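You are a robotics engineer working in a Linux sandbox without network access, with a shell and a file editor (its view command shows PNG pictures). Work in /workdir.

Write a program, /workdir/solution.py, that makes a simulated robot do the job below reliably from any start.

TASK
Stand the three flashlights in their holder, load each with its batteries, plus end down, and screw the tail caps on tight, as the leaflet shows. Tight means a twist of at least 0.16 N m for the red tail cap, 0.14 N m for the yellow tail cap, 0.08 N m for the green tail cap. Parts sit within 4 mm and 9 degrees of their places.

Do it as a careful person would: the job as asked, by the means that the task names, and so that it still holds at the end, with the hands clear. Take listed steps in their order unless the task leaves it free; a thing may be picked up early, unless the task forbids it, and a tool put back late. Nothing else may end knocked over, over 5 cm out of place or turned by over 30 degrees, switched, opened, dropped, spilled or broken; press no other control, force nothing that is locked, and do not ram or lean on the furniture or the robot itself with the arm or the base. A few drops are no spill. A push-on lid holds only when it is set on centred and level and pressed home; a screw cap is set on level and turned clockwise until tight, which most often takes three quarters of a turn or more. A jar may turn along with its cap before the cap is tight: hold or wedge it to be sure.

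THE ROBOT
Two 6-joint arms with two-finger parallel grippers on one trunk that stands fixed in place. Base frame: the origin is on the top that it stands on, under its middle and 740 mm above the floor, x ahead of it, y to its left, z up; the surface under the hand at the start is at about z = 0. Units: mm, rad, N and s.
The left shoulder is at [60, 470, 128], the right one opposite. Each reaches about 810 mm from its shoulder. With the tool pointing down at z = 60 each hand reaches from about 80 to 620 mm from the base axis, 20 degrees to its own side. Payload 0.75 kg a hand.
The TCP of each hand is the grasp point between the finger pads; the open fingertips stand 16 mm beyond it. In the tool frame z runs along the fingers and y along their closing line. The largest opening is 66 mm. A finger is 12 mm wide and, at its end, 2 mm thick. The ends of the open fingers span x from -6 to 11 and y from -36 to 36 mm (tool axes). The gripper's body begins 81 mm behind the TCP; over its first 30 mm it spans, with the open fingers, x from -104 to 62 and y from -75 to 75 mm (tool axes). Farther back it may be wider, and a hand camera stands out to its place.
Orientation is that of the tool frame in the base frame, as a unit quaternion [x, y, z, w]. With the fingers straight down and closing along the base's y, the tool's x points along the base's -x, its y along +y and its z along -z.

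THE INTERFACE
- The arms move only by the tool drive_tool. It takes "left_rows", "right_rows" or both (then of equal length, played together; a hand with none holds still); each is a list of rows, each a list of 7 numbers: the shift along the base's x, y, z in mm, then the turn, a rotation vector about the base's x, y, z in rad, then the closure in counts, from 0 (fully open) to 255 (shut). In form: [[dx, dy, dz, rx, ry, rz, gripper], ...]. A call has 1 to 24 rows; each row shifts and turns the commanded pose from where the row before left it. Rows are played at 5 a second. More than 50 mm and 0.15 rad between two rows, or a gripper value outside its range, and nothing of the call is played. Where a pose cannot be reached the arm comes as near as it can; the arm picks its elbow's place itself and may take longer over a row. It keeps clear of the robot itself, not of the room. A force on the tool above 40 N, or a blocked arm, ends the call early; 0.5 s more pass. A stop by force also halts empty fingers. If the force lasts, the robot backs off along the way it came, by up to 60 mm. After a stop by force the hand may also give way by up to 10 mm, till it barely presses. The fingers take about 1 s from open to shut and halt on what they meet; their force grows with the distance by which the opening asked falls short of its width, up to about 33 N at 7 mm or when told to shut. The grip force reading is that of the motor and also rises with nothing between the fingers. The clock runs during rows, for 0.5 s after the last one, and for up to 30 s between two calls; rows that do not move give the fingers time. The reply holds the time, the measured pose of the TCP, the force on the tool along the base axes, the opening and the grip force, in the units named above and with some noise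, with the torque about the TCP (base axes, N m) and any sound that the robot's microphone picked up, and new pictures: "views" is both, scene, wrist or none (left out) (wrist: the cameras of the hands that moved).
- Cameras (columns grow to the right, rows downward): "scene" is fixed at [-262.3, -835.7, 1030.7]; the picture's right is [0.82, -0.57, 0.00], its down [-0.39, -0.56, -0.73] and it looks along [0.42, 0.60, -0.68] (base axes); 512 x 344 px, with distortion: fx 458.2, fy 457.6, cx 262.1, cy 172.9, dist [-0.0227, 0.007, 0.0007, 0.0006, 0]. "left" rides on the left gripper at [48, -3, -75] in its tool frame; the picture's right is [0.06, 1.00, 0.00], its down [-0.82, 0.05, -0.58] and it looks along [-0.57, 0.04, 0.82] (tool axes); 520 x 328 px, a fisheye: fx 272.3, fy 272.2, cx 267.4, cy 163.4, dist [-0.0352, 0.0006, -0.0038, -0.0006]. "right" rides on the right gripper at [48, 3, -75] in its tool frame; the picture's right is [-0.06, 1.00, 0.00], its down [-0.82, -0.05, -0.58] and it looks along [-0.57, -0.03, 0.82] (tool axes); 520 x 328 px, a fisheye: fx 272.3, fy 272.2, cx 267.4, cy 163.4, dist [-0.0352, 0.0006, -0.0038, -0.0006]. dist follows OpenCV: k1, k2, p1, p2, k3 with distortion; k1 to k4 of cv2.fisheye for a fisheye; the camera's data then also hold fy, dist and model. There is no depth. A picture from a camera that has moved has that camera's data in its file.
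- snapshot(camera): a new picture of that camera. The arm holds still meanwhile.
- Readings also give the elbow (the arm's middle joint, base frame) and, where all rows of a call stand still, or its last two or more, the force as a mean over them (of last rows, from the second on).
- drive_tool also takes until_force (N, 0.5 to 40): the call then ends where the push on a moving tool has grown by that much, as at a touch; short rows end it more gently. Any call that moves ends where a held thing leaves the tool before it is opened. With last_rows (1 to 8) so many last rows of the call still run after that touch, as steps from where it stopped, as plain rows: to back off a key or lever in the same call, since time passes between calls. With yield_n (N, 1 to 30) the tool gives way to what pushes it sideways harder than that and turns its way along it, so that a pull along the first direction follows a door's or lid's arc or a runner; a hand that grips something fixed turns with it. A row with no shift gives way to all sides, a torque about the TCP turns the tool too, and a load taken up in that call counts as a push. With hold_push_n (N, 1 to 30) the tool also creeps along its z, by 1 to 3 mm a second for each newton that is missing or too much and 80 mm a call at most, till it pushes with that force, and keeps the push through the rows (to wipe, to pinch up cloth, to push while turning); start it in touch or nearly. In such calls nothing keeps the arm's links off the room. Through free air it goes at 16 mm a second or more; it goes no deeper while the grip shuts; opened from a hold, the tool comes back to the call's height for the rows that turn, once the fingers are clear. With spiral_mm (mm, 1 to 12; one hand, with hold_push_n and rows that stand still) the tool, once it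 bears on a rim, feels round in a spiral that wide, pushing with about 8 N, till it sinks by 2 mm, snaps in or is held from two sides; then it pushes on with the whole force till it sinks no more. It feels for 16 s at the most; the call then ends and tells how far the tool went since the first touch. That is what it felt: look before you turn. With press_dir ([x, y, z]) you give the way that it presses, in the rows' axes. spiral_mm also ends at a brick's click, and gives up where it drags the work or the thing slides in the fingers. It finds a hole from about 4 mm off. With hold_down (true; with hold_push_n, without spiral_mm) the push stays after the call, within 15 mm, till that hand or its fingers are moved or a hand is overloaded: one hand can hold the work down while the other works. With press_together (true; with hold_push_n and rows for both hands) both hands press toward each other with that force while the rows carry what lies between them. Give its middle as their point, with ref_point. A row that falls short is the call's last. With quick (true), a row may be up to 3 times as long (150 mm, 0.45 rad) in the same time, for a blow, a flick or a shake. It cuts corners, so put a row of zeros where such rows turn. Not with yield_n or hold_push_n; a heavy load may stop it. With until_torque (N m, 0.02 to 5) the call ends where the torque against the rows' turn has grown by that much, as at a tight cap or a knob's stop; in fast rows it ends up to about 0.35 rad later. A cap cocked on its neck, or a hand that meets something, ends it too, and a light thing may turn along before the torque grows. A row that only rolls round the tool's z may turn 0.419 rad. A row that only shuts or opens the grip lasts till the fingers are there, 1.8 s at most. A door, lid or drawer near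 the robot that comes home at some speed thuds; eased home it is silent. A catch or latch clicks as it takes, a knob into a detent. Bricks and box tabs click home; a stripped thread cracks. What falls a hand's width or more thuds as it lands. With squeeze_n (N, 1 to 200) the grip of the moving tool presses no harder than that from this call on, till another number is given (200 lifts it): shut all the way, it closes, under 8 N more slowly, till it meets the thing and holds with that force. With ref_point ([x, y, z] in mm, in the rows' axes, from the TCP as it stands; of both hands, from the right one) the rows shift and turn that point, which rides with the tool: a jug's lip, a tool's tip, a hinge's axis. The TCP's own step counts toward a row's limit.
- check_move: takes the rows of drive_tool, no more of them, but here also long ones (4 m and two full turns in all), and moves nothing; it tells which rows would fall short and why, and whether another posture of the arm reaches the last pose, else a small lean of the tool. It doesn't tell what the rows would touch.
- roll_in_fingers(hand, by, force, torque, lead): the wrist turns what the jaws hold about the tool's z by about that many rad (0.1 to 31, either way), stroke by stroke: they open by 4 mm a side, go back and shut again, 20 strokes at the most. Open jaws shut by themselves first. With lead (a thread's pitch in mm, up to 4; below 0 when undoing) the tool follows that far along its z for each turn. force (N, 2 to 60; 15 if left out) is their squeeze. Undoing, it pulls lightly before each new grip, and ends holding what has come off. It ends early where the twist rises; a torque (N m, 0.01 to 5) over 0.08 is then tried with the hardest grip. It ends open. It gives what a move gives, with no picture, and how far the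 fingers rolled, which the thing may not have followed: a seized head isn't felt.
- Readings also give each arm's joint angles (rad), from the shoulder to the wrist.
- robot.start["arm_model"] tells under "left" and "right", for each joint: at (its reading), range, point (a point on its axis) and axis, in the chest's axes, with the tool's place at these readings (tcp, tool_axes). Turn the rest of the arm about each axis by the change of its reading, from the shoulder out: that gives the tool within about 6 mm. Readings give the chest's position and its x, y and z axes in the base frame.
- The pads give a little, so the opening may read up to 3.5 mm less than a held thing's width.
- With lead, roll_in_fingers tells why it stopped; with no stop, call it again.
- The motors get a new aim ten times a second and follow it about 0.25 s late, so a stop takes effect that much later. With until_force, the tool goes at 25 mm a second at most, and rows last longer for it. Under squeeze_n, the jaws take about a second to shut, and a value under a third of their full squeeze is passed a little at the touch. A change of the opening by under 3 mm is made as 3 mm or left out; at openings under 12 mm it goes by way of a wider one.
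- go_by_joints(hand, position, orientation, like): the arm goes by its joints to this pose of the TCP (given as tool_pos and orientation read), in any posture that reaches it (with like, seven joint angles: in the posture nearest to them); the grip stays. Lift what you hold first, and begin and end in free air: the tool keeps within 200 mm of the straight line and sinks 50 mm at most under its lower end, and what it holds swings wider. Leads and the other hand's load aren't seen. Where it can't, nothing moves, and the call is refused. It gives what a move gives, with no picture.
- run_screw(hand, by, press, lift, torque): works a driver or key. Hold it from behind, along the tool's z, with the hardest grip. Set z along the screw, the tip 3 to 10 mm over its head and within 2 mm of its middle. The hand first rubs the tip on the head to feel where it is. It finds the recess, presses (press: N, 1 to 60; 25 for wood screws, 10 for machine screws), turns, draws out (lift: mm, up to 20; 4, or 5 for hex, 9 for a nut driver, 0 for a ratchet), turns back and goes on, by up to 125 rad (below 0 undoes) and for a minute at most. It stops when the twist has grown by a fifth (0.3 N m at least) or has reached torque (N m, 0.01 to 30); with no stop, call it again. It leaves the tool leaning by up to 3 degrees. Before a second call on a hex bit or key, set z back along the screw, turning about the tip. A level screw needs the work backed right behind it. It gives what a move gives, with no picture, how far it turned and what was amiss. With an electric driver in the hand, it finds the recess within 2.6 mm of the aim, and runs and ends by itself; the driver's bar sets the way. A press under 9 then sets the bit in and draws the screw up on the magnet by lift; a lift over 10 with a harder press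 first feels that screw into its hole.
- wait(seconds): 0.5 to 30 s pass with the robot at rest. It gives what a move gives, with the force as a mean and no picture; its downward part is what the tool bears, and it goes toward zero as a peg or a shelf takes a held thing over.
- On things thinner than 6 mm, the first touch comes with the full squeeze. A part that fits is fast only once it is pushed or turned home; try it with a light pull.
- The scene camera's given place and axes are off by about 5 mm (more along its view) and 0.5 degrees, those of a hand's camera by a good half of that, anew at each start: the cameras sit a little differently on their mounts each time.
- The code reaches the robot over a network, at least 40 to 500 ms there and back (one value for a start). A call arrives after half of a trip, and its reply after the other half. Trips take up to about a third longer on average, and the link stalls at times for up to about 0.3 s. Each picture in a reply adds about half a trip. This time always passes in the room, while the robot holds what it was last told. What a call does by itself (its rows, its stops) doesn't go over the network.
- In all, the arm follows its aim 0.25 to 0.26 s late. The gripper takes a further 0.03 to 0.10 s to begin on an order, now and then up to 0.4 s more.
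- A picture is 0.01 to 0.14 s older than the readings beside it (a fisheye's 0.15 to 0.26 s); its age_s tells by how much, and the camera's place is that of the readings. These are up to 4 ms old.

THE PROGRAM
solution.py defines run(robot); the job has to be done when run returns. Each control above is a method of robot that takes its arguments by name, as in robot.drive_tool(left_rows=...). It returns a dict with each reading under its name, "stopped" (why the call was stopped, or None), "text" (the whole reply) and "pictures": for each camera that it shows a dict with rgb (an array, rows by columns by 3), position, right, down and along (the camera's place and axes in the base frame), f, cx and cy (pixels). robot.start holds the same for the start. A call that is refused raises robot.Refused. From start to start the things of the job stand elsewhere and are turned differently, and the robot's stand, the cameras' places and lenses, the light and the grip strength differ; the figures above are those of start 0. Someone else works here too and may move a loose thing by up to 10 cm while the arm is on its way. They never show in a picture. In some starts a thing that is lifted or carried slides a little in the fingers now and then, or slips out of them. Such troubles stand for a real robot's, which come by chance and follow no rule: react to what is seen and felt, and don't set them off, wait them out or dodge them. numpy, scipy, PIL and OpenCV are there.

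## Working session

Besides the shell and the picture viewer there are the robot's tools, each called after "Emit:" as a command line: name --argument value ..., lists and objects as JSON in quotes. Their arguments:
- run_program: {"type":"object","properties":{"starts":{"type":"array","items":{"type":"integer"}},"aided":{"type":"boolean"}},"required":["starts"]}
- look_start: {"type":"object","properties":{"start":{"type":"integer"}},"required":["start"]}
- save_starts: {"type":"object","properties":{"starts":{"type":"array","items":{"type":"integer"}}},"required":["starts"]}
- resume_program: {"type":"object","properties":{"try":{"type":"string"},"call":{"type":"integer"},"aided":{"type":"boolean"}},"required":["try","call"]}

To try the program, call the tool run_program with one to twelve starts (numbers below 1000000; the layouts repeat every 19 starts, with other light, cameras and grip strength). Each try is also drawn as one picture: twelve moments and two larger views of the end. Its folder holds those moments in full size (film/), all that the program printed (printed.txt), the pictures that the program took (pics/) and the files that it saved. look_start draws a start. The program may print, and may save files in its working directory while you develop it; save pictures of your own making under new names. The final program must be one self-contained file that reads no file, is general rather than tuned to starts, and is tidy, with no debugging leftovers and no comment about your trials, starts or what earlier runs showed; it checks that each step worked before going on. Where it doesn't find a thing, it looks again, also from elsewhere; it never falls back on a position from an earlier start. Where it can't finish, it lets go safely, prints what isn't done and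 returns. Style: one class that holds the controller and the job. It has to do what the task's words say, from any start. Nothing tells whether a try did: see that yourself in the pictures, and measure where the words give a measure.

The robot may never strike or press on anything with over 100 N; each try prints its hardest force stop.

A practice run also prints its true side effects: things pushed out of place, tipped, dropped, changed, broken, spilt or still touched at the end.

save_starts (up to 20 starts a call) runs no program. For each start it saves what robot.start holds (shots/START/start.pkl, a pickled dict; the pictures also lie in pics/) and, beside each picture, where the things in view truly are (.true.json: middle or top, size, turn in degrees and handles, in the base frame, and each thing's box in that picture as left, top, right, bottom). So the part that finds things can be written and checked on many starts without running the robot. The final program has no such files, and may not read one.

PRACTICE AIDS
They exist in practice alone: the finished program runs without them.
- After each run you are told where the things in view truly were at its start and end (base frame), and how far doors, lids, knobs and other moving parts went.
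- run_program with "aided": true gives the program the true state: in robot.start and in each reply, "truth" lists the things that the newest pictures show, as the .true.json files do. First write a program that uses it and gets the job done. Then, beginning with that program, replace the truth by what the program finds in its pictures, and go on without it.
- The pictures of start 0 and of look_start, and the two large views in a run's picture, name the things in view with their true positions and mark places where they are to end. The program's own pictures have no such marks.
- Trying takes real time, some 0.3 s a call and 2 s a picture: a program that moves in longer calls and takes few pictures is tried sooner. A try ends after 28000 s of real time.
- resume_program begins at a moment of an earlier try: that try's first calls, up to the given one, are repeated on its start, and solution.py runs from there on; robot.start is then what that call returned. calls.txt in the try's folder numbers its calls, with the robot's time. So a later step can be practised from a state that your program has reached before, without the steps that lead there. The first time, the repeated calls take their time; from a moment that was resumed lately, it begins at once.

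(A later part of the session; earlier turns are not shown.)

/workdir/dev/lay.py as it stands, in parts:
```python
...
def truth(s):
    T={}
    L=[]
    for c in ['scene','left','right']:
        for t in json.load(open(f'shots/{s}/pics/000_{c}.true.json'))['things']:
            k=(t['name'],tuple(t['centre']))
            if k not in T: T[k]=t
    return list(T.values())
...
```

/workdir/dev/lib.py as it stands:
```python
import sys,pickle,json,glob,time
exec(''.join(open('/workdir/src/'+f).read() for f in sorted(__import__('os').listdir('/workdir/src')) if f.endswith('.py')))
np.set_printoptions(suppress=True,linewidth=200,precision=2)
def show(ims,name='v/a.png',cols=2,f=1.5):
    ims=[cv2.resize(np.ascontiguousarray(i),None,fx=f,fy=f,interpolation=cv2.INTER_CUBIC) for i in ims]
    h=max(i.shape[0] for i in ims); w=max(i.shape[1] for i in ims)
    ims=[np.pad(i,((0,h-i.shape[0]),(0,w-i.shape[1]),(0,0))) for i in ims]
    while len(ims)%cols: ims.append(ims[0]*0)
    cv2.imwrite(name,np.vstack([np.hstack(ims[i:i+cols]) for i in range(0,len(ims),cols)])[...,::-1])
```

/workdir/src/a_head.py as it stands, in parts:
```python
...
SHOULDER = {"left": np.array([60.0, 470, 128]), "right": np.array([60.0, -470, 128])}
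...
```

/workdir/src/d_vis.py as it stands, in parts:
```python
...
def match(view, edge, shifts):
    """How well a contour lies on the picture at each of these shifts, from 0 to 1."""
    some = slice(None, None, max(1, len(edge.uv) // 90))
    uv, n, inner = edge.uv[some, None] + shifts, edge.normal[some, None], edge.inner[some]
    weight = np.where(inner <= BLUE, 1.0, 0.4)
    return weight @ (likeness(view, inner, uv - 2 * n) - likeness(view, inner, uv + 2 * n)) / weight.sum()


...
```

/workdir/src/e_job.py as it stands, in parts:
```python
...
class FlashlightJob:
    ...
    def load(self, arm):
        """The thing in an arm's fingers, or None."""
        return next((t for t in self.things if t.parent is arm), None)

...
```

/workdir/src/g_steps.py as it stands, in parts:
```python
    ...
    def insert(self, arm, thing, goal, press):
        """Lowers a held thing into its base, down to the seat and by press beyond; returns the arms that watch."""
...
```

```bash
cd /workdir && sed -n '142,152p;166,182p' runs/021_start14/notes.txt | cut -d'#' -f1 | cut -c1-220; echo; sed -n '75,86p;160,171p' runs/021_start3/notes.txt | cut -d'#' -f1 | cut -c1-220; python dev/calls.py 021_start3 left 205 210 | cut -c1-200
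```

```text
 120 c360 l tip [-0.5 -0. 2.9] sd [0.4 1.1 0.5] lean [ 0. -0.4] err [-0.5 1.5 -0.1] tilt 177 yl0.69/0 C30.73/0 <  
 121 c364 r tip [-0.3 0. 3.5] sd [0.4 1.1 0.6] lean [ 0.6 -0.5] err [-1. 1.6 -0.5] tilt 177 yl0.00/0 yl+0.00/0 C30.94/1 < w1,248,0.02 t0.3,-2.5  
 122 c365 l tip [-0.6 -0.5 3.6] sd [0.4 0.4 0.4] lean [ 0.7 -0.5] err [-1.3 0.9 -0.4] tilt 177 yl0.62/1 yl+0.63/0 C30.77/1 <  
 123 c368 r tip [ 0.5 -0.4 -19.1] sd [0.4 0.2 0.2] lean [ 0.6 -0.7] err [-0.2 0.2 -2.1] tilt 177 yl0.68/19 < g0.6,3.5 g0.4,-0.2  
 124 c369 l tip [ 0.5 -0.4 -19.1] sd [0.4 0.2 0.2] lean [ 0.6 -0.7] err [-0.2 0.1 -1.1] tilt 177 yl0.56/1 yl+0.56/2 <  
MISHAP the C cell 3 is not seen where it was expected
LINE C cell 3
 125 c376 r tip [ 0.5 0.9 48.5] sd [0.9 1.1 1.1] lean [-0.5 -0.9] err [-0.6 1.3 -1.5] tilt 177 C30.84/0 < rlx rlx g0.7,2.0 w1,239,0.34  
 126 c377 l tip [ 1.5 0.4 49.1] sd [0.6 1. 0.5] lean [-0.4 -1.1] err [ 0.3 0.8 -0.9] tilt 177 yl0.56/1 yl+0.57/2 C30.65/4 <  
 127 c379 r tip [-0.5 -1.1 12.6] sd [0.6 1. 1. ] lean [ 0.2 -0. ] err [-0.4 0.8 -0.4] tilt 178 yl0.00/0 yl+0.00/0 C30.91/0 < g1.2,-3.4  
 128 c380 l tip [-0.9 -1.2 12.7] sd [0.5 1. 0.4] lean [ 0.4 -0.1] err [-0.9 0.7 -0.3] tilt 178 yl0.57/1 yl+0.61/1 C30.49/2 C3+0.63/0 <  
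 141 c417 l in tool [30.9 0.2 23.8] op 12.4 err [ 4.2 2.9 -0.5] tilt 90 A10.83/0 < g0.2,0.4 g0.8,0.1  
LINE AA cell 1
 142 c423 l tip [-6.1 -6.2 23.2] sd [1.4 0.9 0.5] lean [ 0.1 -1.4] err [ 0. 0. -2.3] tilt 179 A10.81/0 < w1,229,0.03  
 143 c424 r tip [-7. -6.5 24.2] sd [0.5 0.8 0.4] lean [ 0.1 -1.1] err [-0.9 -0.1 -1.3] tilt 179 gl0.78/4 A10.73/12 <  
 144 c426 l tip [-1. 1.4 13. ] sd [0.6 0.3 0.2] lean [-0.3 -1.1] err [-0. -0.1 -0.5] tilt 179 gl0.90/2 A10.80/0 < g1.8,-3.5  
 145 c427 r tip [-0.9 1.4 13. ] sd [0.4 0.2 0.2] lean [-0.5 -1.1] err [-1. -0.1 -0.6] tilt 179 gl0.81/0 A10.80/0 <  
 146 c429 l tip [0.4 0.6 8.8] sd [0.4 0.2 0.2] lean [-0.1 -0.3] err [-0.6 -0.6 -0.7] tilt 179 gl0.85/2 A10.76/0 < g0.8,2.9  
 147 c430 r tip [0.4 0.6 8.9] sd [0.3 0.2 0.2] lean [-0.3 -0.2] err [-0.7 -0.5 -1.6] tilt 179 gl0.78/0 A10.97/1 <  
 148 c434 l tip [ 9.4 -0.4 -14. ] sd [2.3 0.4 0.7] lean [-6.2 0.4] err [ 6.8 -0.3 1.3] tilt 180 gl0.65/6 A10.59/1 A1+0.75/15 < g1.3,4.4 g0.9,-6.8 g0.4,0.8  
 149 c435 r tip [ 9.5 -0.4 -14. ] sd [2.3 0.4 0.7] lean [-6.2 0.4] err [ 6.9 -0.3 1.3] tilt 180 gl0.59/1 gl+0.61/1 A10.38/9 A1+0.53/7 <  
MISHAP the AA cell 1 does not go in
LINE AA cell 1
 150 c440 l tip [-6.8 -2. 38.3] sd [1.3 1.4 2. ] lean [ 5.2 -1.9] err [ 0.5 -0. -2.3] tilt 174 A10.78/19 < rlx g0.4,4.1 rlx w1,225,0.25  
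 151 c441 r tip [-7.6 -2.5 39.2] sd [0.6 1.2 0.5] lean [ 5.2 -1.8] err [-0.3 -0.4 -1.4] tilt 174 gl0.83/1 A10.87/2 <  
 152 c443 l tip [ 1.8 0.4 14. ] sd [0.6 0.2 0.2] lean [ 0.5 -0.3] err [ 0. 0.2 -1.5] tilt 179 gl0.79/13 A10.87/1 < g1.8,-2.2  
 153 c444 r tip [ 1.3 0.5 14. ] sd [0.4 0.2 0.2] lean [ 0.5 -0.3] err [-0.4 0.3 -1.5] tilt 179 gl0.76/0 A10.97/1 <  
 154 c447 l tip [-0.9 0.1 7.8] sd [0.4 0.2 0.2] lean [0. 0.3] err [-0.8 -0.8 -0.7] tilt 179 gl0.83/2 A10.78/0 < g1.0,7.2 g0.9,2.0  

PICK D cell 2 left 394
 63 c200 l in tool [-41.1 -2.3 126. ] op 50.2 err [-3.5 -0.6 -0.5] tilt 90 D20.81/2 <  
 64 c203 l in tool [ 2.8 -1.2 61.6] op 50.2 err [-3.4 -0.7 -0.4] tilt 90 D20.92/1 < g3.6,-1.7 t0.7,-0.7  
 65 c205 l in tool [23.7 -0. 33.9] op 50.2 err [-3.5 -0.8 -0.4] tilt 90 D20.83/1 < g0.2,-0.0  
  STOP 208 drive_tool stopped in row 10 (left hand): the held thing left the tool; the commanded pose is now the measured one | []
MISHAP the left arm was stopped in row 10 (left hand): the held thing left the tool; the commanded pose is now the measured one
FORGET D cell 2
PICK D cell 2 left 440
 66 c224 l in tool [ -2.2 2.9 130.2] op 50.2 err [-3.9 -1.3 -2.6] tilt 90 D20.93/0 < g0.8,0.4 rlx rlx  
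 67 c226 l in tool [18. -0.9 57.2] op 50.2 err [-3.8 -1.3 -1.7] tilt 90 D20.96/1 < g2.0,-1.8  
 68 c228 l in tool [30. -0.1 25.9] op 50.2 err [-3.9 -1.3 -1.2] tilt 90 D20.94/0 < g0.3,-0.5  
 69 c232 l in tool [33.2 -0.1 17.5] op 32.3 err [-4.1 -1.6 0.4] tilt 90 D20.97/1 < g0.7,0.6 g0.4,-0.8  
 132 c382 l tip [-8.3 8. 7.3] sd [1.2 0.7 0.3] lean [-0.8 0.4] err [-4.7 5.2 -0.4] tilt 180 gl0.00/0 gl+0.67/16 A10.80/1 < g2.2,-0.5 t0.2,0.5  
 133 c383 r tip [ 0.1 -0.4 6.8] sd [0.5 1.7 1.1] lean [-0.9 0.3] err [-0.4 1. -0.7] tilt 180 gl0.15/11 gl+0.84/14 A10.76/0 <  
 134 c385 l tip [-0.1 0.4 5. ] sd [0.4 0.2 0.2] lean [-0.9 0.2] err [-0.6 0.1 -0.5] tilt 180 gl0.67/5 A10.93/1 < w1,297,0.15  
 135 c386 r tip [-0. 0.3 5. ] sd [0.4 0.2 0.2] lean [-0.9 0.2] err [-0.6 0.1 -0.5] tilt 180 gl0.90/1 A11.00/0 <  
 136 c389 l tip [ -1.3 -0.9 -17.8] sd [0.4 0.2 0.2] lean [-0.5 -0.3] err [-0.5 -0.2 -2.3] tilt 179 gl0.62/8 gl+0.74/4 < g1.0,-0.5 g0.9,0.2  
 137 c390 r tip [ -1.3 -0.9 -17.8] sd [0.4 0.2 0.2] lean [-0.5 -0.3] err [-0.5 -0.2 -1.3] tilt 179 gl0.71/0 <  
MISHAP the AA cell 1 is not seen where it was expected
LINE AA cell 1
 138 c396 l tip [ 0.8 -1. 46.1] sd [0.8 0.8 0.4] lean [-0.3 0.4] err [-0.6 0.1 -1.4] tilt 179 A10.79/0 < rlx g0.4,-0.5 rlx w1,246,0.06  
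 139 c397 r tip [ 0.5 -0.8 46.1] sd [0.4 0.6 0.3] lean [-0.2 0.4] err [-0.8 0.4 -1.4] tilt 179 gl0.85/0 A10.87/0 <  
 140 c399 l tip [-0. 0.2 17. ] sd [0.5 0.6 0.4] lean [-0.4 0.4] err [-0.4 0.3 -0.5] tilt 179 gl0.00/0 gl+0.00/0 A10.79/0 < g0.8,1.0  
 141 c400 r tip [-0.1 0.1 16.8] sd [0.3 0.6 0.3] lean [-0.4 0.3] err [-0.5 0.2 -0.7] tilt 179 gl0.82/0 A10.84/1 <  
205 snap    [163.4 154.3  32.7] q [-937.  280. 2033. -598. 1172. -817.]
206 drive 7 [164.4 153.3  24.4] q [-935.  301. 2036. -607. 1150. -800.] lag [-0. 34. -7. -7. -2. 18.] [-1.1 -0.5 -9.2] F [2.1, -2.2, 2.9] op 50.2  
207 drive 2 [164.5 153.6  23.9] q [-935.  302. 2036. -605. 1151. -800.] lag [-1. 32. -6. -9. -3. 18.] [-1.2 -0.8 -8.7] F [0.3, 0.2, 7.2] op 32.3  
208 drive 10 [164.7 152.2  69.5] q [-935.  207. 1990. -579. 1268. -879.] lag [ -0.  -6. -13.  -3.  -0.  11.] [ 2.5 -4.3  4.9] F [1.2, -0.8, 0.4] op 0.0 stopped in row 10 (left hand): the held thing le
209 drive 2 [165.2 150.7  68.9] q [-935.  212. 1985. -583. 1268. -864.] lag [ 0.  9. -8. -2.  1.  2.] [ 1.1 -1.9 -1.2] F [-2.9, 5.0, -0.1] op 0.0  
210 drive 0 [165.4 150.4  69.1] q [-935.  213. 1984. -583. 1268. -864.] lag [ 1.  9. -6. -2. -0.  3.] [ 0.9 -1.6 -1.4] F [-2.1, 4.2, 2.0] op 0.0  
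```

```bash
cd /workdir && python dev/calls.py 021_start11 left 159 165 | cut -c1-420; python dev/calls.py 021_start11 left 204 212 | cut -c1-420; python - <<'E'
import pickle,glob,collections,re
C=collections.Counter(); ex={}
for f in glob.glob('/workdir/runs/021_*/log.pkl'):
    L=pickle.load(open(f,'rb'))
    for i,(n,k,r) in enumerate(L):
        for x in r['text'].split('\n') if 'text' in r else []:
            if x and not re.match(r'(left|right)_|chest|time',x):
                key=re.sub(r'[-\d.]+','#',x)[:110]; C[key]+=1; ex[key]=(f[14:26],i,x[:300],r.get('stopped'))
for k,v in C.most_common(): print(v,ex[k])
E
```

```text
159 drive 2 [429.8 246.8 173.6] q [-554.  248. 1426.   24. 1457.   43.] lag [ 5.  4.  6. -2.  7.  9.] [-1.3  2.9 -3.5] F [4.1, -2.2, 11.6] op 35.3  
160 drive 10 [429.  247.4 212.7] q [-553.  247. 1298.   23. 1597.   44.] lag [  4.   2. -21.  -1.  20.   8.] [1.1 1.4 5.4] F [-5.6, 3.6, -5.9] op 35.3  
161 snap    [429.5 246.9 212.8] q [-553.  251. 1291.   22. 1602.   44.]
162 drive 18 [341.6 209.3 398.8] q [ -761.   182.   731.    31.  2061. -1183.] lag [ 13. -23.  35. -27. -24.  -1.] [-1.3  1.4 -0.2] F [-6.6, 6.5, -12.4] op 35.3  
163 drive 18 [266.8 159.9 463.4] q [-1004.   269.   321.    48.  2200. -2135.] lag [ -91.   34.   23.  -46.  -55. -378.] [-25.2 -41.2 -14.9] F [-0.8, 2.8, -7.7] op 35.3  
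164 drive 18 [332.4  67.8 263.8] q [-1012.   504.   724.    92.  1883. -2081.] lag [ -51.  237. -362.  -65.  156. -335.] [-18.1 -44.5 -19.1] F [-2.8, 2.8, -2.5] op 35.3  
165 drive 0 [332.6  67.8 263.5] q [-1011.   504.   725.    92.  1882. -2081.] lag [ -51.  237. -363.  -65.  157. -335.] [-18.3 -44.5 -18.8] F [-3.5, 2.6, -1.9] op 35.3  
204 drive 15 [262.6 136.3 180. ] q [-1073.    92.  1621.    96.  1398. -2409.] lag [ -62.  134.  -86.  -80.   -8. -314.] [-23.5 -44.  -29.1] F [1.8, -2.2, 18.8] op 34.4  
205 drive 15 [217.5 225.8 107.2] q [-1053.  -107.  2114.    87.  1181. -2420.] lag [ -79.  112.  -71.  -83.  -46. -308.] [-21.2 -44.5 -16.7] F [3.7, -7.6, 0.6] op 34.4  
206 drive 18 [175.1 304.2  61.4] q [-1039.  -319.  2497.    90.  1003. -2403.] lag [-109.  154.  -64.  -91.  -88. -322.] [-20.6 -45.  -20. ] F [3.5, -6.7, -0.7] op 34.4  
207 drive 18 [156.4 344.2  38.6] q [-1010.  -426.  2674.    92.   926. -2377.] lag [-150.   69.  274.  -97. -332. -340.] [-57.2  34.7 -63.9] F [2.8, -6.5, -0.9] op 34.4  
208 drive 17 [156.4 344.3  38.6] q [-1009.  -426.  2675.    92.   926. -2377.] lag [2985.  975.  268. 3032. -531. -321.] [-142.3  229.3 -167.1] F [3.1, -6.5, -0.9] op 34.4  
209 drive 16 [332.9  33.7 240.6] q [-1053.   801.   266.   124.  2098. -2330.] lag [  -4. -159.  308.  -70. -158. -321.] [-15.8   0.9  -2.8] F [-2.8, 4.1, -2.5] op 34.4  
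210 drive 0 [333.   33.6 241. ] q [-1053.   819.   228.   123.  2118. -2327.] lag [  -5. -178.  346.  -69. -177. -324.] [-15.9   1.   -3.2] F [-2.2, 3.6, -1.7] op 34.4  
211 drive 17 [315.7  21.6 233.2] q [-1055.   614.   640.     6.  1839. -1387.] lag [ -15.  -27.   22.  -25.   17. -292.] [-15.3   1.4   7. ] F [2.7, -3.2, -0.1] op 34.4  
212 drive 17 [310.2  15.  228.4] q [-1052.   619.   647.   -44.  1823.  -363.] lag [ -36.  -12.   38.   30.   -0. -292.] [-13.7  -1.2  -5.5] F [-5.3, 11.5, -7.3] op 34.4  
2022 ('021_start0/l', 797, "right joints allow a turn about the tool's z of: [2.793, -3.142]", None)
1918 ('021_start0/l', 795, 'taken', None)
1652 ('021_start0/l', 796, "left joints allow a turn about the tool's z of: [3.491, -2.443]", None)
419 ('021_start0/l', 797, 'stops so far: 4, the hardest at 43 N', None)
27 ('021_start0/l', 796, 'left hand out of reach, approached as far as the arm can: row 1 (row 1: joint 5 at its end (1 is at the shoulder); short by 6.0 mm and 0.017 rad)', None)
14 ('021_start0/l', 760, 'stopped in row 4 (right hand): the torque grew by the amount asked; the commanded pose is now the measured one', 'stopped in row 4 (right hand): the torque grew by the amount asked; the commanded pose is now the measured one')
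11 ('021_start0/l', 469, 'heard: thud', 'stopped in row 22 (right hand): the held thing left the tool; the commanded pose is now the measured one')
6 ('021_start0/l', 469, 'stopped in row 22 (right hand): the held thing left the tool; the commanded pose is now the measured one', 'stopped in row 22 (right hand): the held thing left the tool; the commanded pose is now the measured one')
5 ('021_start0/l', 667, 'left hand out of reach, approached as far as the arm can: row 8 (row 8: the arm is stretched; short by 7.0 mm and 0.07 rad)', None)
4 ('021_start0/l', 634, 'left hand out of reach, approached as far as the arm can: row 1 (row 1: joint 2, 4 at its end (1 is at the shoulder); short by 27.0 mm and 0.14 rad)', None)
3 ('021_start0/l', 634, 'the left forearm leant on something, up to 7 N', None)
2 ('021_start3/l', 208, 'stopped in row 10 (left hand): the held thing left the tool; the commanded pose is now the measured one', 'stopped in row 10 (left hand): the held thing left the tool; the commanded pose is now the measured one')
2 ('021_start11/', 208, "left hand out of reach, approached as far as the arm can: row 1 (row 1: the arm would meet the robot's body; short by 11.0 mm and 0.0 rad)", None)
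2 ('021_start7/l', 498, 'stopped in row 4 (left hand): the torque grew by the amount asked; the commanded pose is now the measured one', 'stopped in row 4 (left hand): the torque grew by the amount asked; the commanded pose is now the measured one')
2 ('021_start0/l', 561, 'stopped in row 8 (left hand): the force on the tool passed its limit at 40 N (the readings are from after the stop) (hand on the other arm); the commanded pose is now the measured one', 'stopped in row 8 (left hand): the force on the tool passed its limit at 40 N (the readings are from after the stop) (hand on the other arm); the commanded pose is now the measured one')
1 ('021_start0/l', 266, 'right hand out of reach, approached as far as the arm can: row 1 (row 1: the arm would meet the other arm; short by 37.0 mm and 0.14 rad)', None)
1 ('021_start0/l', 267, 'right hand out of reach, approached as far as the arm can: row 7 (row 7: the arm is stretched; short by 12.0 mm and 0.017 rad)', None)
1 ('021_start0/l', 268, 'stopped in row 12 (right hand): the force on the tool passed its limit at 43 N (the readings are from after the stop); the commanded pose is now the measured one', 'stopped in row 12 (right hand): the force on the tool passed its limit at 43 N (the readings are from after the stop); the commanded pose is now the measured one')
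1 ('021_start0/l', 270, "right hand out of reach, approached as far as the arm can: row 7 (row 7: the arm would meet the robot's body; short by 25.0 mm and 0.087 rad)", None)
1 ('021_start0/l', 418, 'right hand out of reach, approached as far as the arm can: row 1 (row 1: joint 5 at its end (1 is at the shoulder); short by 21.0 mm and 0.017 rad)', None)
1 ('021_start0/l', 561, 'left hand out of reach, approached as far as the arm can: row 8 (row 8: the arm would meet the other arm; short by 7.0 mm and 0.035 rad)', 'stopped in row 8 (left hand): the force on the tool passed its limit at 40 N (the readings are from after the stop) (hand on the other arm); the commanded pose is now the measured one')
1 ('021_start0/l', 633, 'stopped in row 2 (left hand): the arm was blocked (forearm on something outside); the commanded pose is now the measured one', 'stopped in row 2 (left hand): the arm was blocked (forearm on something outside); the commanded pose is now the measured one')
```

```bash
cd /workdir && python - <<'E'
import pickle,glob,collections,re
for f in sorted(glob.glob('/workdir/runs/021_*/log.pkl')+glob.glob('/workdir/runs/019_*/log.pkl')):
    L=pickle.load(open(f,'rb')); c=0
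    for i,(n,k,r) in enumerate(L):
        for x in r['text'].split('\n') if 'text' in r else []:
            if 'out of reach' in x or 'leant' in x:
                c+=1
                if c<4: h=x.split()[0] if 'leant' not in x else 'left'; print(f[14:26],i,len(k.get(h+'_rows',[])),x[53:260],r[h+'_joint angles'],[kk for kk in r if 'reach' in kk])
L=pickle.load(open('/workdir/runs/021_start11/log.pkl','rb')); print(L[163][2].keys()); print(L[0][2]['arm_model']['left'])
E
```

```text
019_start2/l 425 10  can: row 7 (row 7: the arm would meet the robot's body; short by 3.0 mm and 0.0 rad) [0.466, -0.15, 0.0, 2.62, 0.531, 1.134, 0.578] ['right hand out of reach, approached as far as the arm can']
019_start2/l 430 8  can: row 1 (row 1: the arm would meet the robot's body; short by 4.0 mm and 0.017 rad) [0.466, -0.14, 0.0, 2.618, 0.532, 1.133, 0.576] ['right hand out of reach, approached as far as the arm can']
019_start2/l 431 8  can: row 3 (row 3: the arm would meet the robot's body; short by 3.0 mm and 0.0 rad) [0.466, -0.14, 0.0, 2.618, 0.532, 1.131, 0.576] ['right hand out of reach, approached as far as the arm can']
019_start9/l 125 2  can: row 1 (row 1: the arm can't take that pose from this posture; short by 0.0 mm and 0.052 rad) [1.094, 0.483, 0.0, 1.121, -0.003, 1.538, 0.188] ['right hand out of reach, approached as far as the arm can']
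021_start0/l 266 8  can: row 1 (row 1: the arm would meet the other arm; short by 37.0 mm and 0.14 rad) [1.115, 0.86, 0.0, 0.255, -0.061, 1.99, -2.328] ['right hand out of reach, approached as far as the arm can']
021_start0/l 267 23  can: row 7 (row 7: the arm is stretched; short by 12.0 mm and 0.017 rad) [1.257, 0.881, 0.0, 0.25, -0.101, 2.08, -2.063] ['right hand out of reach, approached as far as the arm can']
021_start0/l 270 8  can: row 7 (row 7: the arm would meet the robot's body; short by 25.0 mm and 0.087 rad) [1.511, 0.822, 0.0, 0.986, 0.033, 1.304, -1.986] ['right hand out of reach, approached as far as the arm can']
021_start11/ 163 18 can: row 11 (row 11: joint 5 at its end (1 is at the shoulder); short by 13.0 mm and 0.07 rad) [1.004, 0.267, 0.0, 0.326, -0.047, 2.196, 2.135] ['left hand out of reach, approached as far as the arm can']
021_start11/ 207 18 can: row 8 (row 8: the arm would meet the robot's body; short by 8.0 mm and 0.0 rad) [1.009, -0.426, 0.0, 2.674, -0.091, 0.927, 2.377] ['left hand out of reach, approached as far as the arm can']
021_start11/ 208 17 can: row 1 (row 1: the arm would meet the robot's body; short by 11.0 mm and 0.0 rad) [1.009, -0.426, 0.0, 2.674, -0.091, 0.927, 2.377] ['left hand out of reach, approached as far as the arm can']
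dict_keys(['stopped', 'text', 'time', 'left_tool_pos', 'left_orientation', 'left_contact_force', 'left_moment', 'left_opening', 'left_finger_force', 'left_joint angles', 'left_elbow', 'left hand out of reach, approached as far as the arm can', 'right_tool_pos', 'right_orientation', 'right_contact_force', 'right_moment', 'right_opening', 'right_finger_force', 'right_joint angles', 'right_elbow', "left joints allow a turn about the tool's z of", 'chest position', 'chest axes', 'truth', 'pictures'])
{'at': [0.86586, 0.05882, 0.0, 1.37706, 0.0, 1.71671, 0.86411], 'range': [[-3.05433, 3.05433], [-1.81514, 1.22173], [0.0, 0.0], [0.03491, 3.10669], [-3.05433, 3.05433], [-1.8326, 2.19911], [-3.05433, 3.05433]], 'point': [[60.0, 470.0, -48.0], [60.0, 470.0, 0.0], [60.0, 470.0, 0.0], [109.9, 411.3, 296.0], [238.4, 260.3, 322.9], [302.6, 184.9, 336.4], [301.8, 185.7, 231.6]], 'axis': [[0.0, 0.0, -1.0], [0.7617, 0.648, 0.0], [0.0, 0.0, 0.0], [0.7617, 0.648, 0.0], [-0.6421, 0.7547, -0.1345], [0.7617, 0.648, 0.0], [0.0071, -0.0083, 0.9999]], 'slides': [False, False, False, False, False, False, False], 'tcp': [301.2, 186.5, 136.6], 'tool_axes': [[-1.0, 0.0009, 0.0064], [0.001, 1.0, 0.0083], [-0.0064, 0.0083, -0.9999]]}
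```

```bash
cd /workdir && cat > /tmp/q.py <<'E'
import sys; sys.path.insert(0,'/workdir/dev')
from lib import *
from lay import truth
for s in range(19):
    out=[]
    for x in truth(s):
        if not any(w in x['name'] for w in ('cell','cap')) and not x['name'].endswith('flashlight'): continue
        for p in SHOULDER.values():
            d=np.abs(np.array(x['centre'][:2])-p[:2]); r=np.hypot(*d)
            if r<215: out.append(f"{x['name']} {d} r{r:.0f}")
    print(s,out)
E
python /tmp/q.py; grep -n "holder is nowhere" -B8 runs/021_start3/notes.txt | head -14 | cut -c1-250;  grep -n "red tail cap is not" -B6 runs/021_start7/notes.txt | head -14 | cut -c1-250
```

```text
0 ['red flashlight [121.  70.] r140']
1 ['penlight cell [185.  62.] r195']
2 ['c cell [ 86. 192.] r210', 'c cell [ 66. 144.] r158']
3 ['penlight cell [ 66. 173.] r185', 'yellow tail cap [187.  50.] r194']
4 ['penlight cell [149.  66.] r163', 'penlight cell [160. 104.] r191']
5 []
6 ['c cell [167. 123.] r207', 'c cell [172.  72.] r186']
7 []
8 []
9 []
10 ['c cell [150. 107.] r184']
11 ['penlight cell [196.  62.] r206', 'green tail cap [137.  94.] r166']
12 []
13 ['yellow tail cap [ 16. 152.] r153']
14 ['c cell [ 61. 182.] r192']
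15 ['green tail cap [155. 123.] r198']
16 ['penlight cell [159. 125.] r202']
17 ['yellow tail cap [146.  74.] r164']
18 []
316- 233 c779 r tip [-0.9 -1. -4.9] sd [0.3 0.3 0.5] lean [-0.4 -0.6] err [-1.3 -0.2 -0.9] tilt 0 yl0.00/0 yl+0.00/0 yc0.78/0 < g1.3,2.3  # hh0.71/0 rc1.00/1
317- 234 c780 l tip [-1.8 -0.8 -5.2] sd [0.5 0.4 0.5] lean [-3.4 -0.3] err [-2.8 0. -1.2] tilt 0 yl0.85/2 yc0.45/3 yc+0.65/1 <  # rl1.00/0 rc0.97/1 gl1.00/0 gc0.96/0
318-   TRUE on ([296.0, -70.0, 214.0], 12.0, 0) (-127.0, 1) ([302.0, -64.0, 14.0], 173.0) F [5.7, 11.2, 4.2] [-0.01, 0.12, -0.04] q6 1.199 lag -0.002 z 190.8 39.7
319-CHECK on_yellow 781
320-   TRUE stroke 1.59 ([295.0, -72.0, 218.0], -80.0, 1) (-129.0, 1) ([302.0, -64.0, 14.0], 173.0) F [2.3, 3.7, -0.5] [-0.23, -0.01, 0.02] q6 2.787 lag 0.013 z 190.4 39.7
321- 235 c786 r tip [-0.7 -0.3 -5.8] sd [0.3 0.3 0.4] lean [-1.6 -0.1] err [-1.4 -0.5 -0.8] tilt 0 yc0.92/24 < rlx  # hh0.66/0 rl0.82/1 rc0.95/0 gl0.57/0 gc1.00/1
322-FORGET holder
323-MISHAP the yellow flashlight is not seen where it was expected
324:MISHAP the holder is nowhere to be seen
--
326- 237 c842 r in tool [19.7 0.8 59.6] op 64.6 err [-4.8 -3.7 -0.5] tilt 0 yc0.94/2 < g0.6,-0.1  # hh0.63/0 rl0.79/1 rc0.86/0 gc0.96/1
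327- 238 c844 r in tool [ 9.3 0.9 31. ] op 64.6 err [-5. -3.6 -0.5] tilt 0 yc0.94/1 < g1.5,-0.1  # hh0.83/0 rl0.74/0 rc1.00/0 yl0.88/1 gc1.00/1
328-   TRUE on ([296.0, -67.0, 213.0], -80.0, 0) (-128.0, 0) ([302.0, -64.0, 14.0], 173.0) F [0.5, 0.5, 4.8] [-0.23, 0.07, 0.0] q6 -0.160 lag 0.003 z 190.7 40.0
329-CHECK on_yellow 847
227- 177 c536 r tip [ 0.2 0.4 -5.6] sd [0.2 0.2 0.3] lean [-0.3 -0.3] err [ 0.1 0.2 -1.6] tilt 0 rl0.74/0 rc0.91/2 < rlx  # hh0.78/0 yl0.78/0
228- 178 c539 r tip [ 0.2 0.4 -5.7] sd [0.2 0.2 0.3] lean [-0.3 -0.3] err [ 0.1 0.2 -1.7] tilt 0 rl0.83/2 rc0.88/1 < g1.8,-2.4 t0.6,0.2  # hh0.86/0 yl0.70/0
229- 179 c541 r tip [ 0.2 0.5 -5.8] sd [0.2 0.2 0.2] lean [-0.3 -0.4] err [ 0.1 0.2 -1.8] tilt 0 rl0.48/0 rl+0.62/6 rc0.80/1 <  # hh0.85/0 yl0.81/2 yc0.83/2
230-FORGET holder
231-MISHAP the red flashlight is not seen where it was expected
232- 180 c559 r in tool [ 6.9 -1.4 130.6] op 64.5 err [-15.9 18.6 -4.4] tilt 9 rc0.22/18 rc+0.21/9 < rlx rlx  # hh0.52/0 yl0.44/0 gc0.93/0
233:MISHAP the red tail cap is not seen where it was expected
234- 181 c563 r in tool [ 0.8 0.4 133.1] op 64.5 err [-15.6 19.2 -5.1] tilt 9 rc0.18/9 rc+0.19/7 < rlx rlx  # hh0.48/0 yl0.49/0 gc0.75/1
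235:MISHAP the red tail cap is not seen where it was expected
236- 182 c567 r in tool [ 1.7 0.6 133.6] op 64.5 err [-15.4 19.3 -5.1] tilt 9 rc0.18/7 rc+0.00/0 < rlx rlx  # hh0.48/2 yl0.43/0 gc0.92/0
237:MISHAP the red tail cap is not seen where it was expected
238- 183 c571 r in tool [ 0. -1.1 131.4] op 64.5 err [-15.5 19.3 -5.1] tilt 9 rc0.21/7 rc+0.00/0 < rlx rlx  # hh0.49/1 yl0.43/0 gc0.91/0
239:MISHAP the red tail cap is not seen where it was expected
240- 184 c575 r in tool [ 0.3 0.8 134.1] op 64.5 err [-15.5 19.3 -5.1] tilt 9 rc0.00/0 rc+0.00/0 < rlx rlx  # hh0.51/2 yl0.47/1 gc0.79/0
```

```bash
cd /workdir && for s in 7 2 11 0 14 3; do d=runs/021_start$s; echo $s $(ls $d/pics | grep -c png) $(stat -c %y $d/solution.py $d/o001.jpg $d/lights.pkl $d/cells.pkl $d/notes.txt $d/film.png | cut -c12-19); done; du -sh runs; df -h . | tail -1; python - <<'E'
import pickle,numpy as np
L=pickle.load(open('/workdir/runs/021_start0/log.pkl','rb')); last=None
for i,(n,k,r) in enumerate(L[:60]):
    for x in r.get('truth',[]):
        if x['name']=='green flashlight' and (last is None or np.abs(np.subtract(x['centre'],last)).max()>3): last=x['centre']; print(i,n,x)
E
```

```text
7 336 03:25:24 03:28:36 03:31:52 03:38:00 04:08:15 00:00:00
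2 397 03:25:24 03:28:53 03:34:41 03:41:52 04:19:36 00:00:00
11 159 03:25:32 03:28:58 03:35:38 03:44:58 03:57:02 00:00:00
0 202 03:25:24 03:28:45 03:36:27 03:51:15 04:05:39 00:00:00
14 458 03:25:31 03:28:57 03:34:32 03:43:58 04:24:58 00:00:00
3 384 03:25:24 03:28:45 03:32:33 03:40:24 04:13:44 00:00:00
3.7G	runs
/dev/vda        252G  5.5G   76G   7% /
0 start {'name': 'green flashlight', 'centre': [201.0, 92.0, 73.0], 'size': [30.0, 35.0, 147.0], 'yaw': 47.0, 'tilt': 0, 'foot_top_z': [0.0, 147.0]}
```

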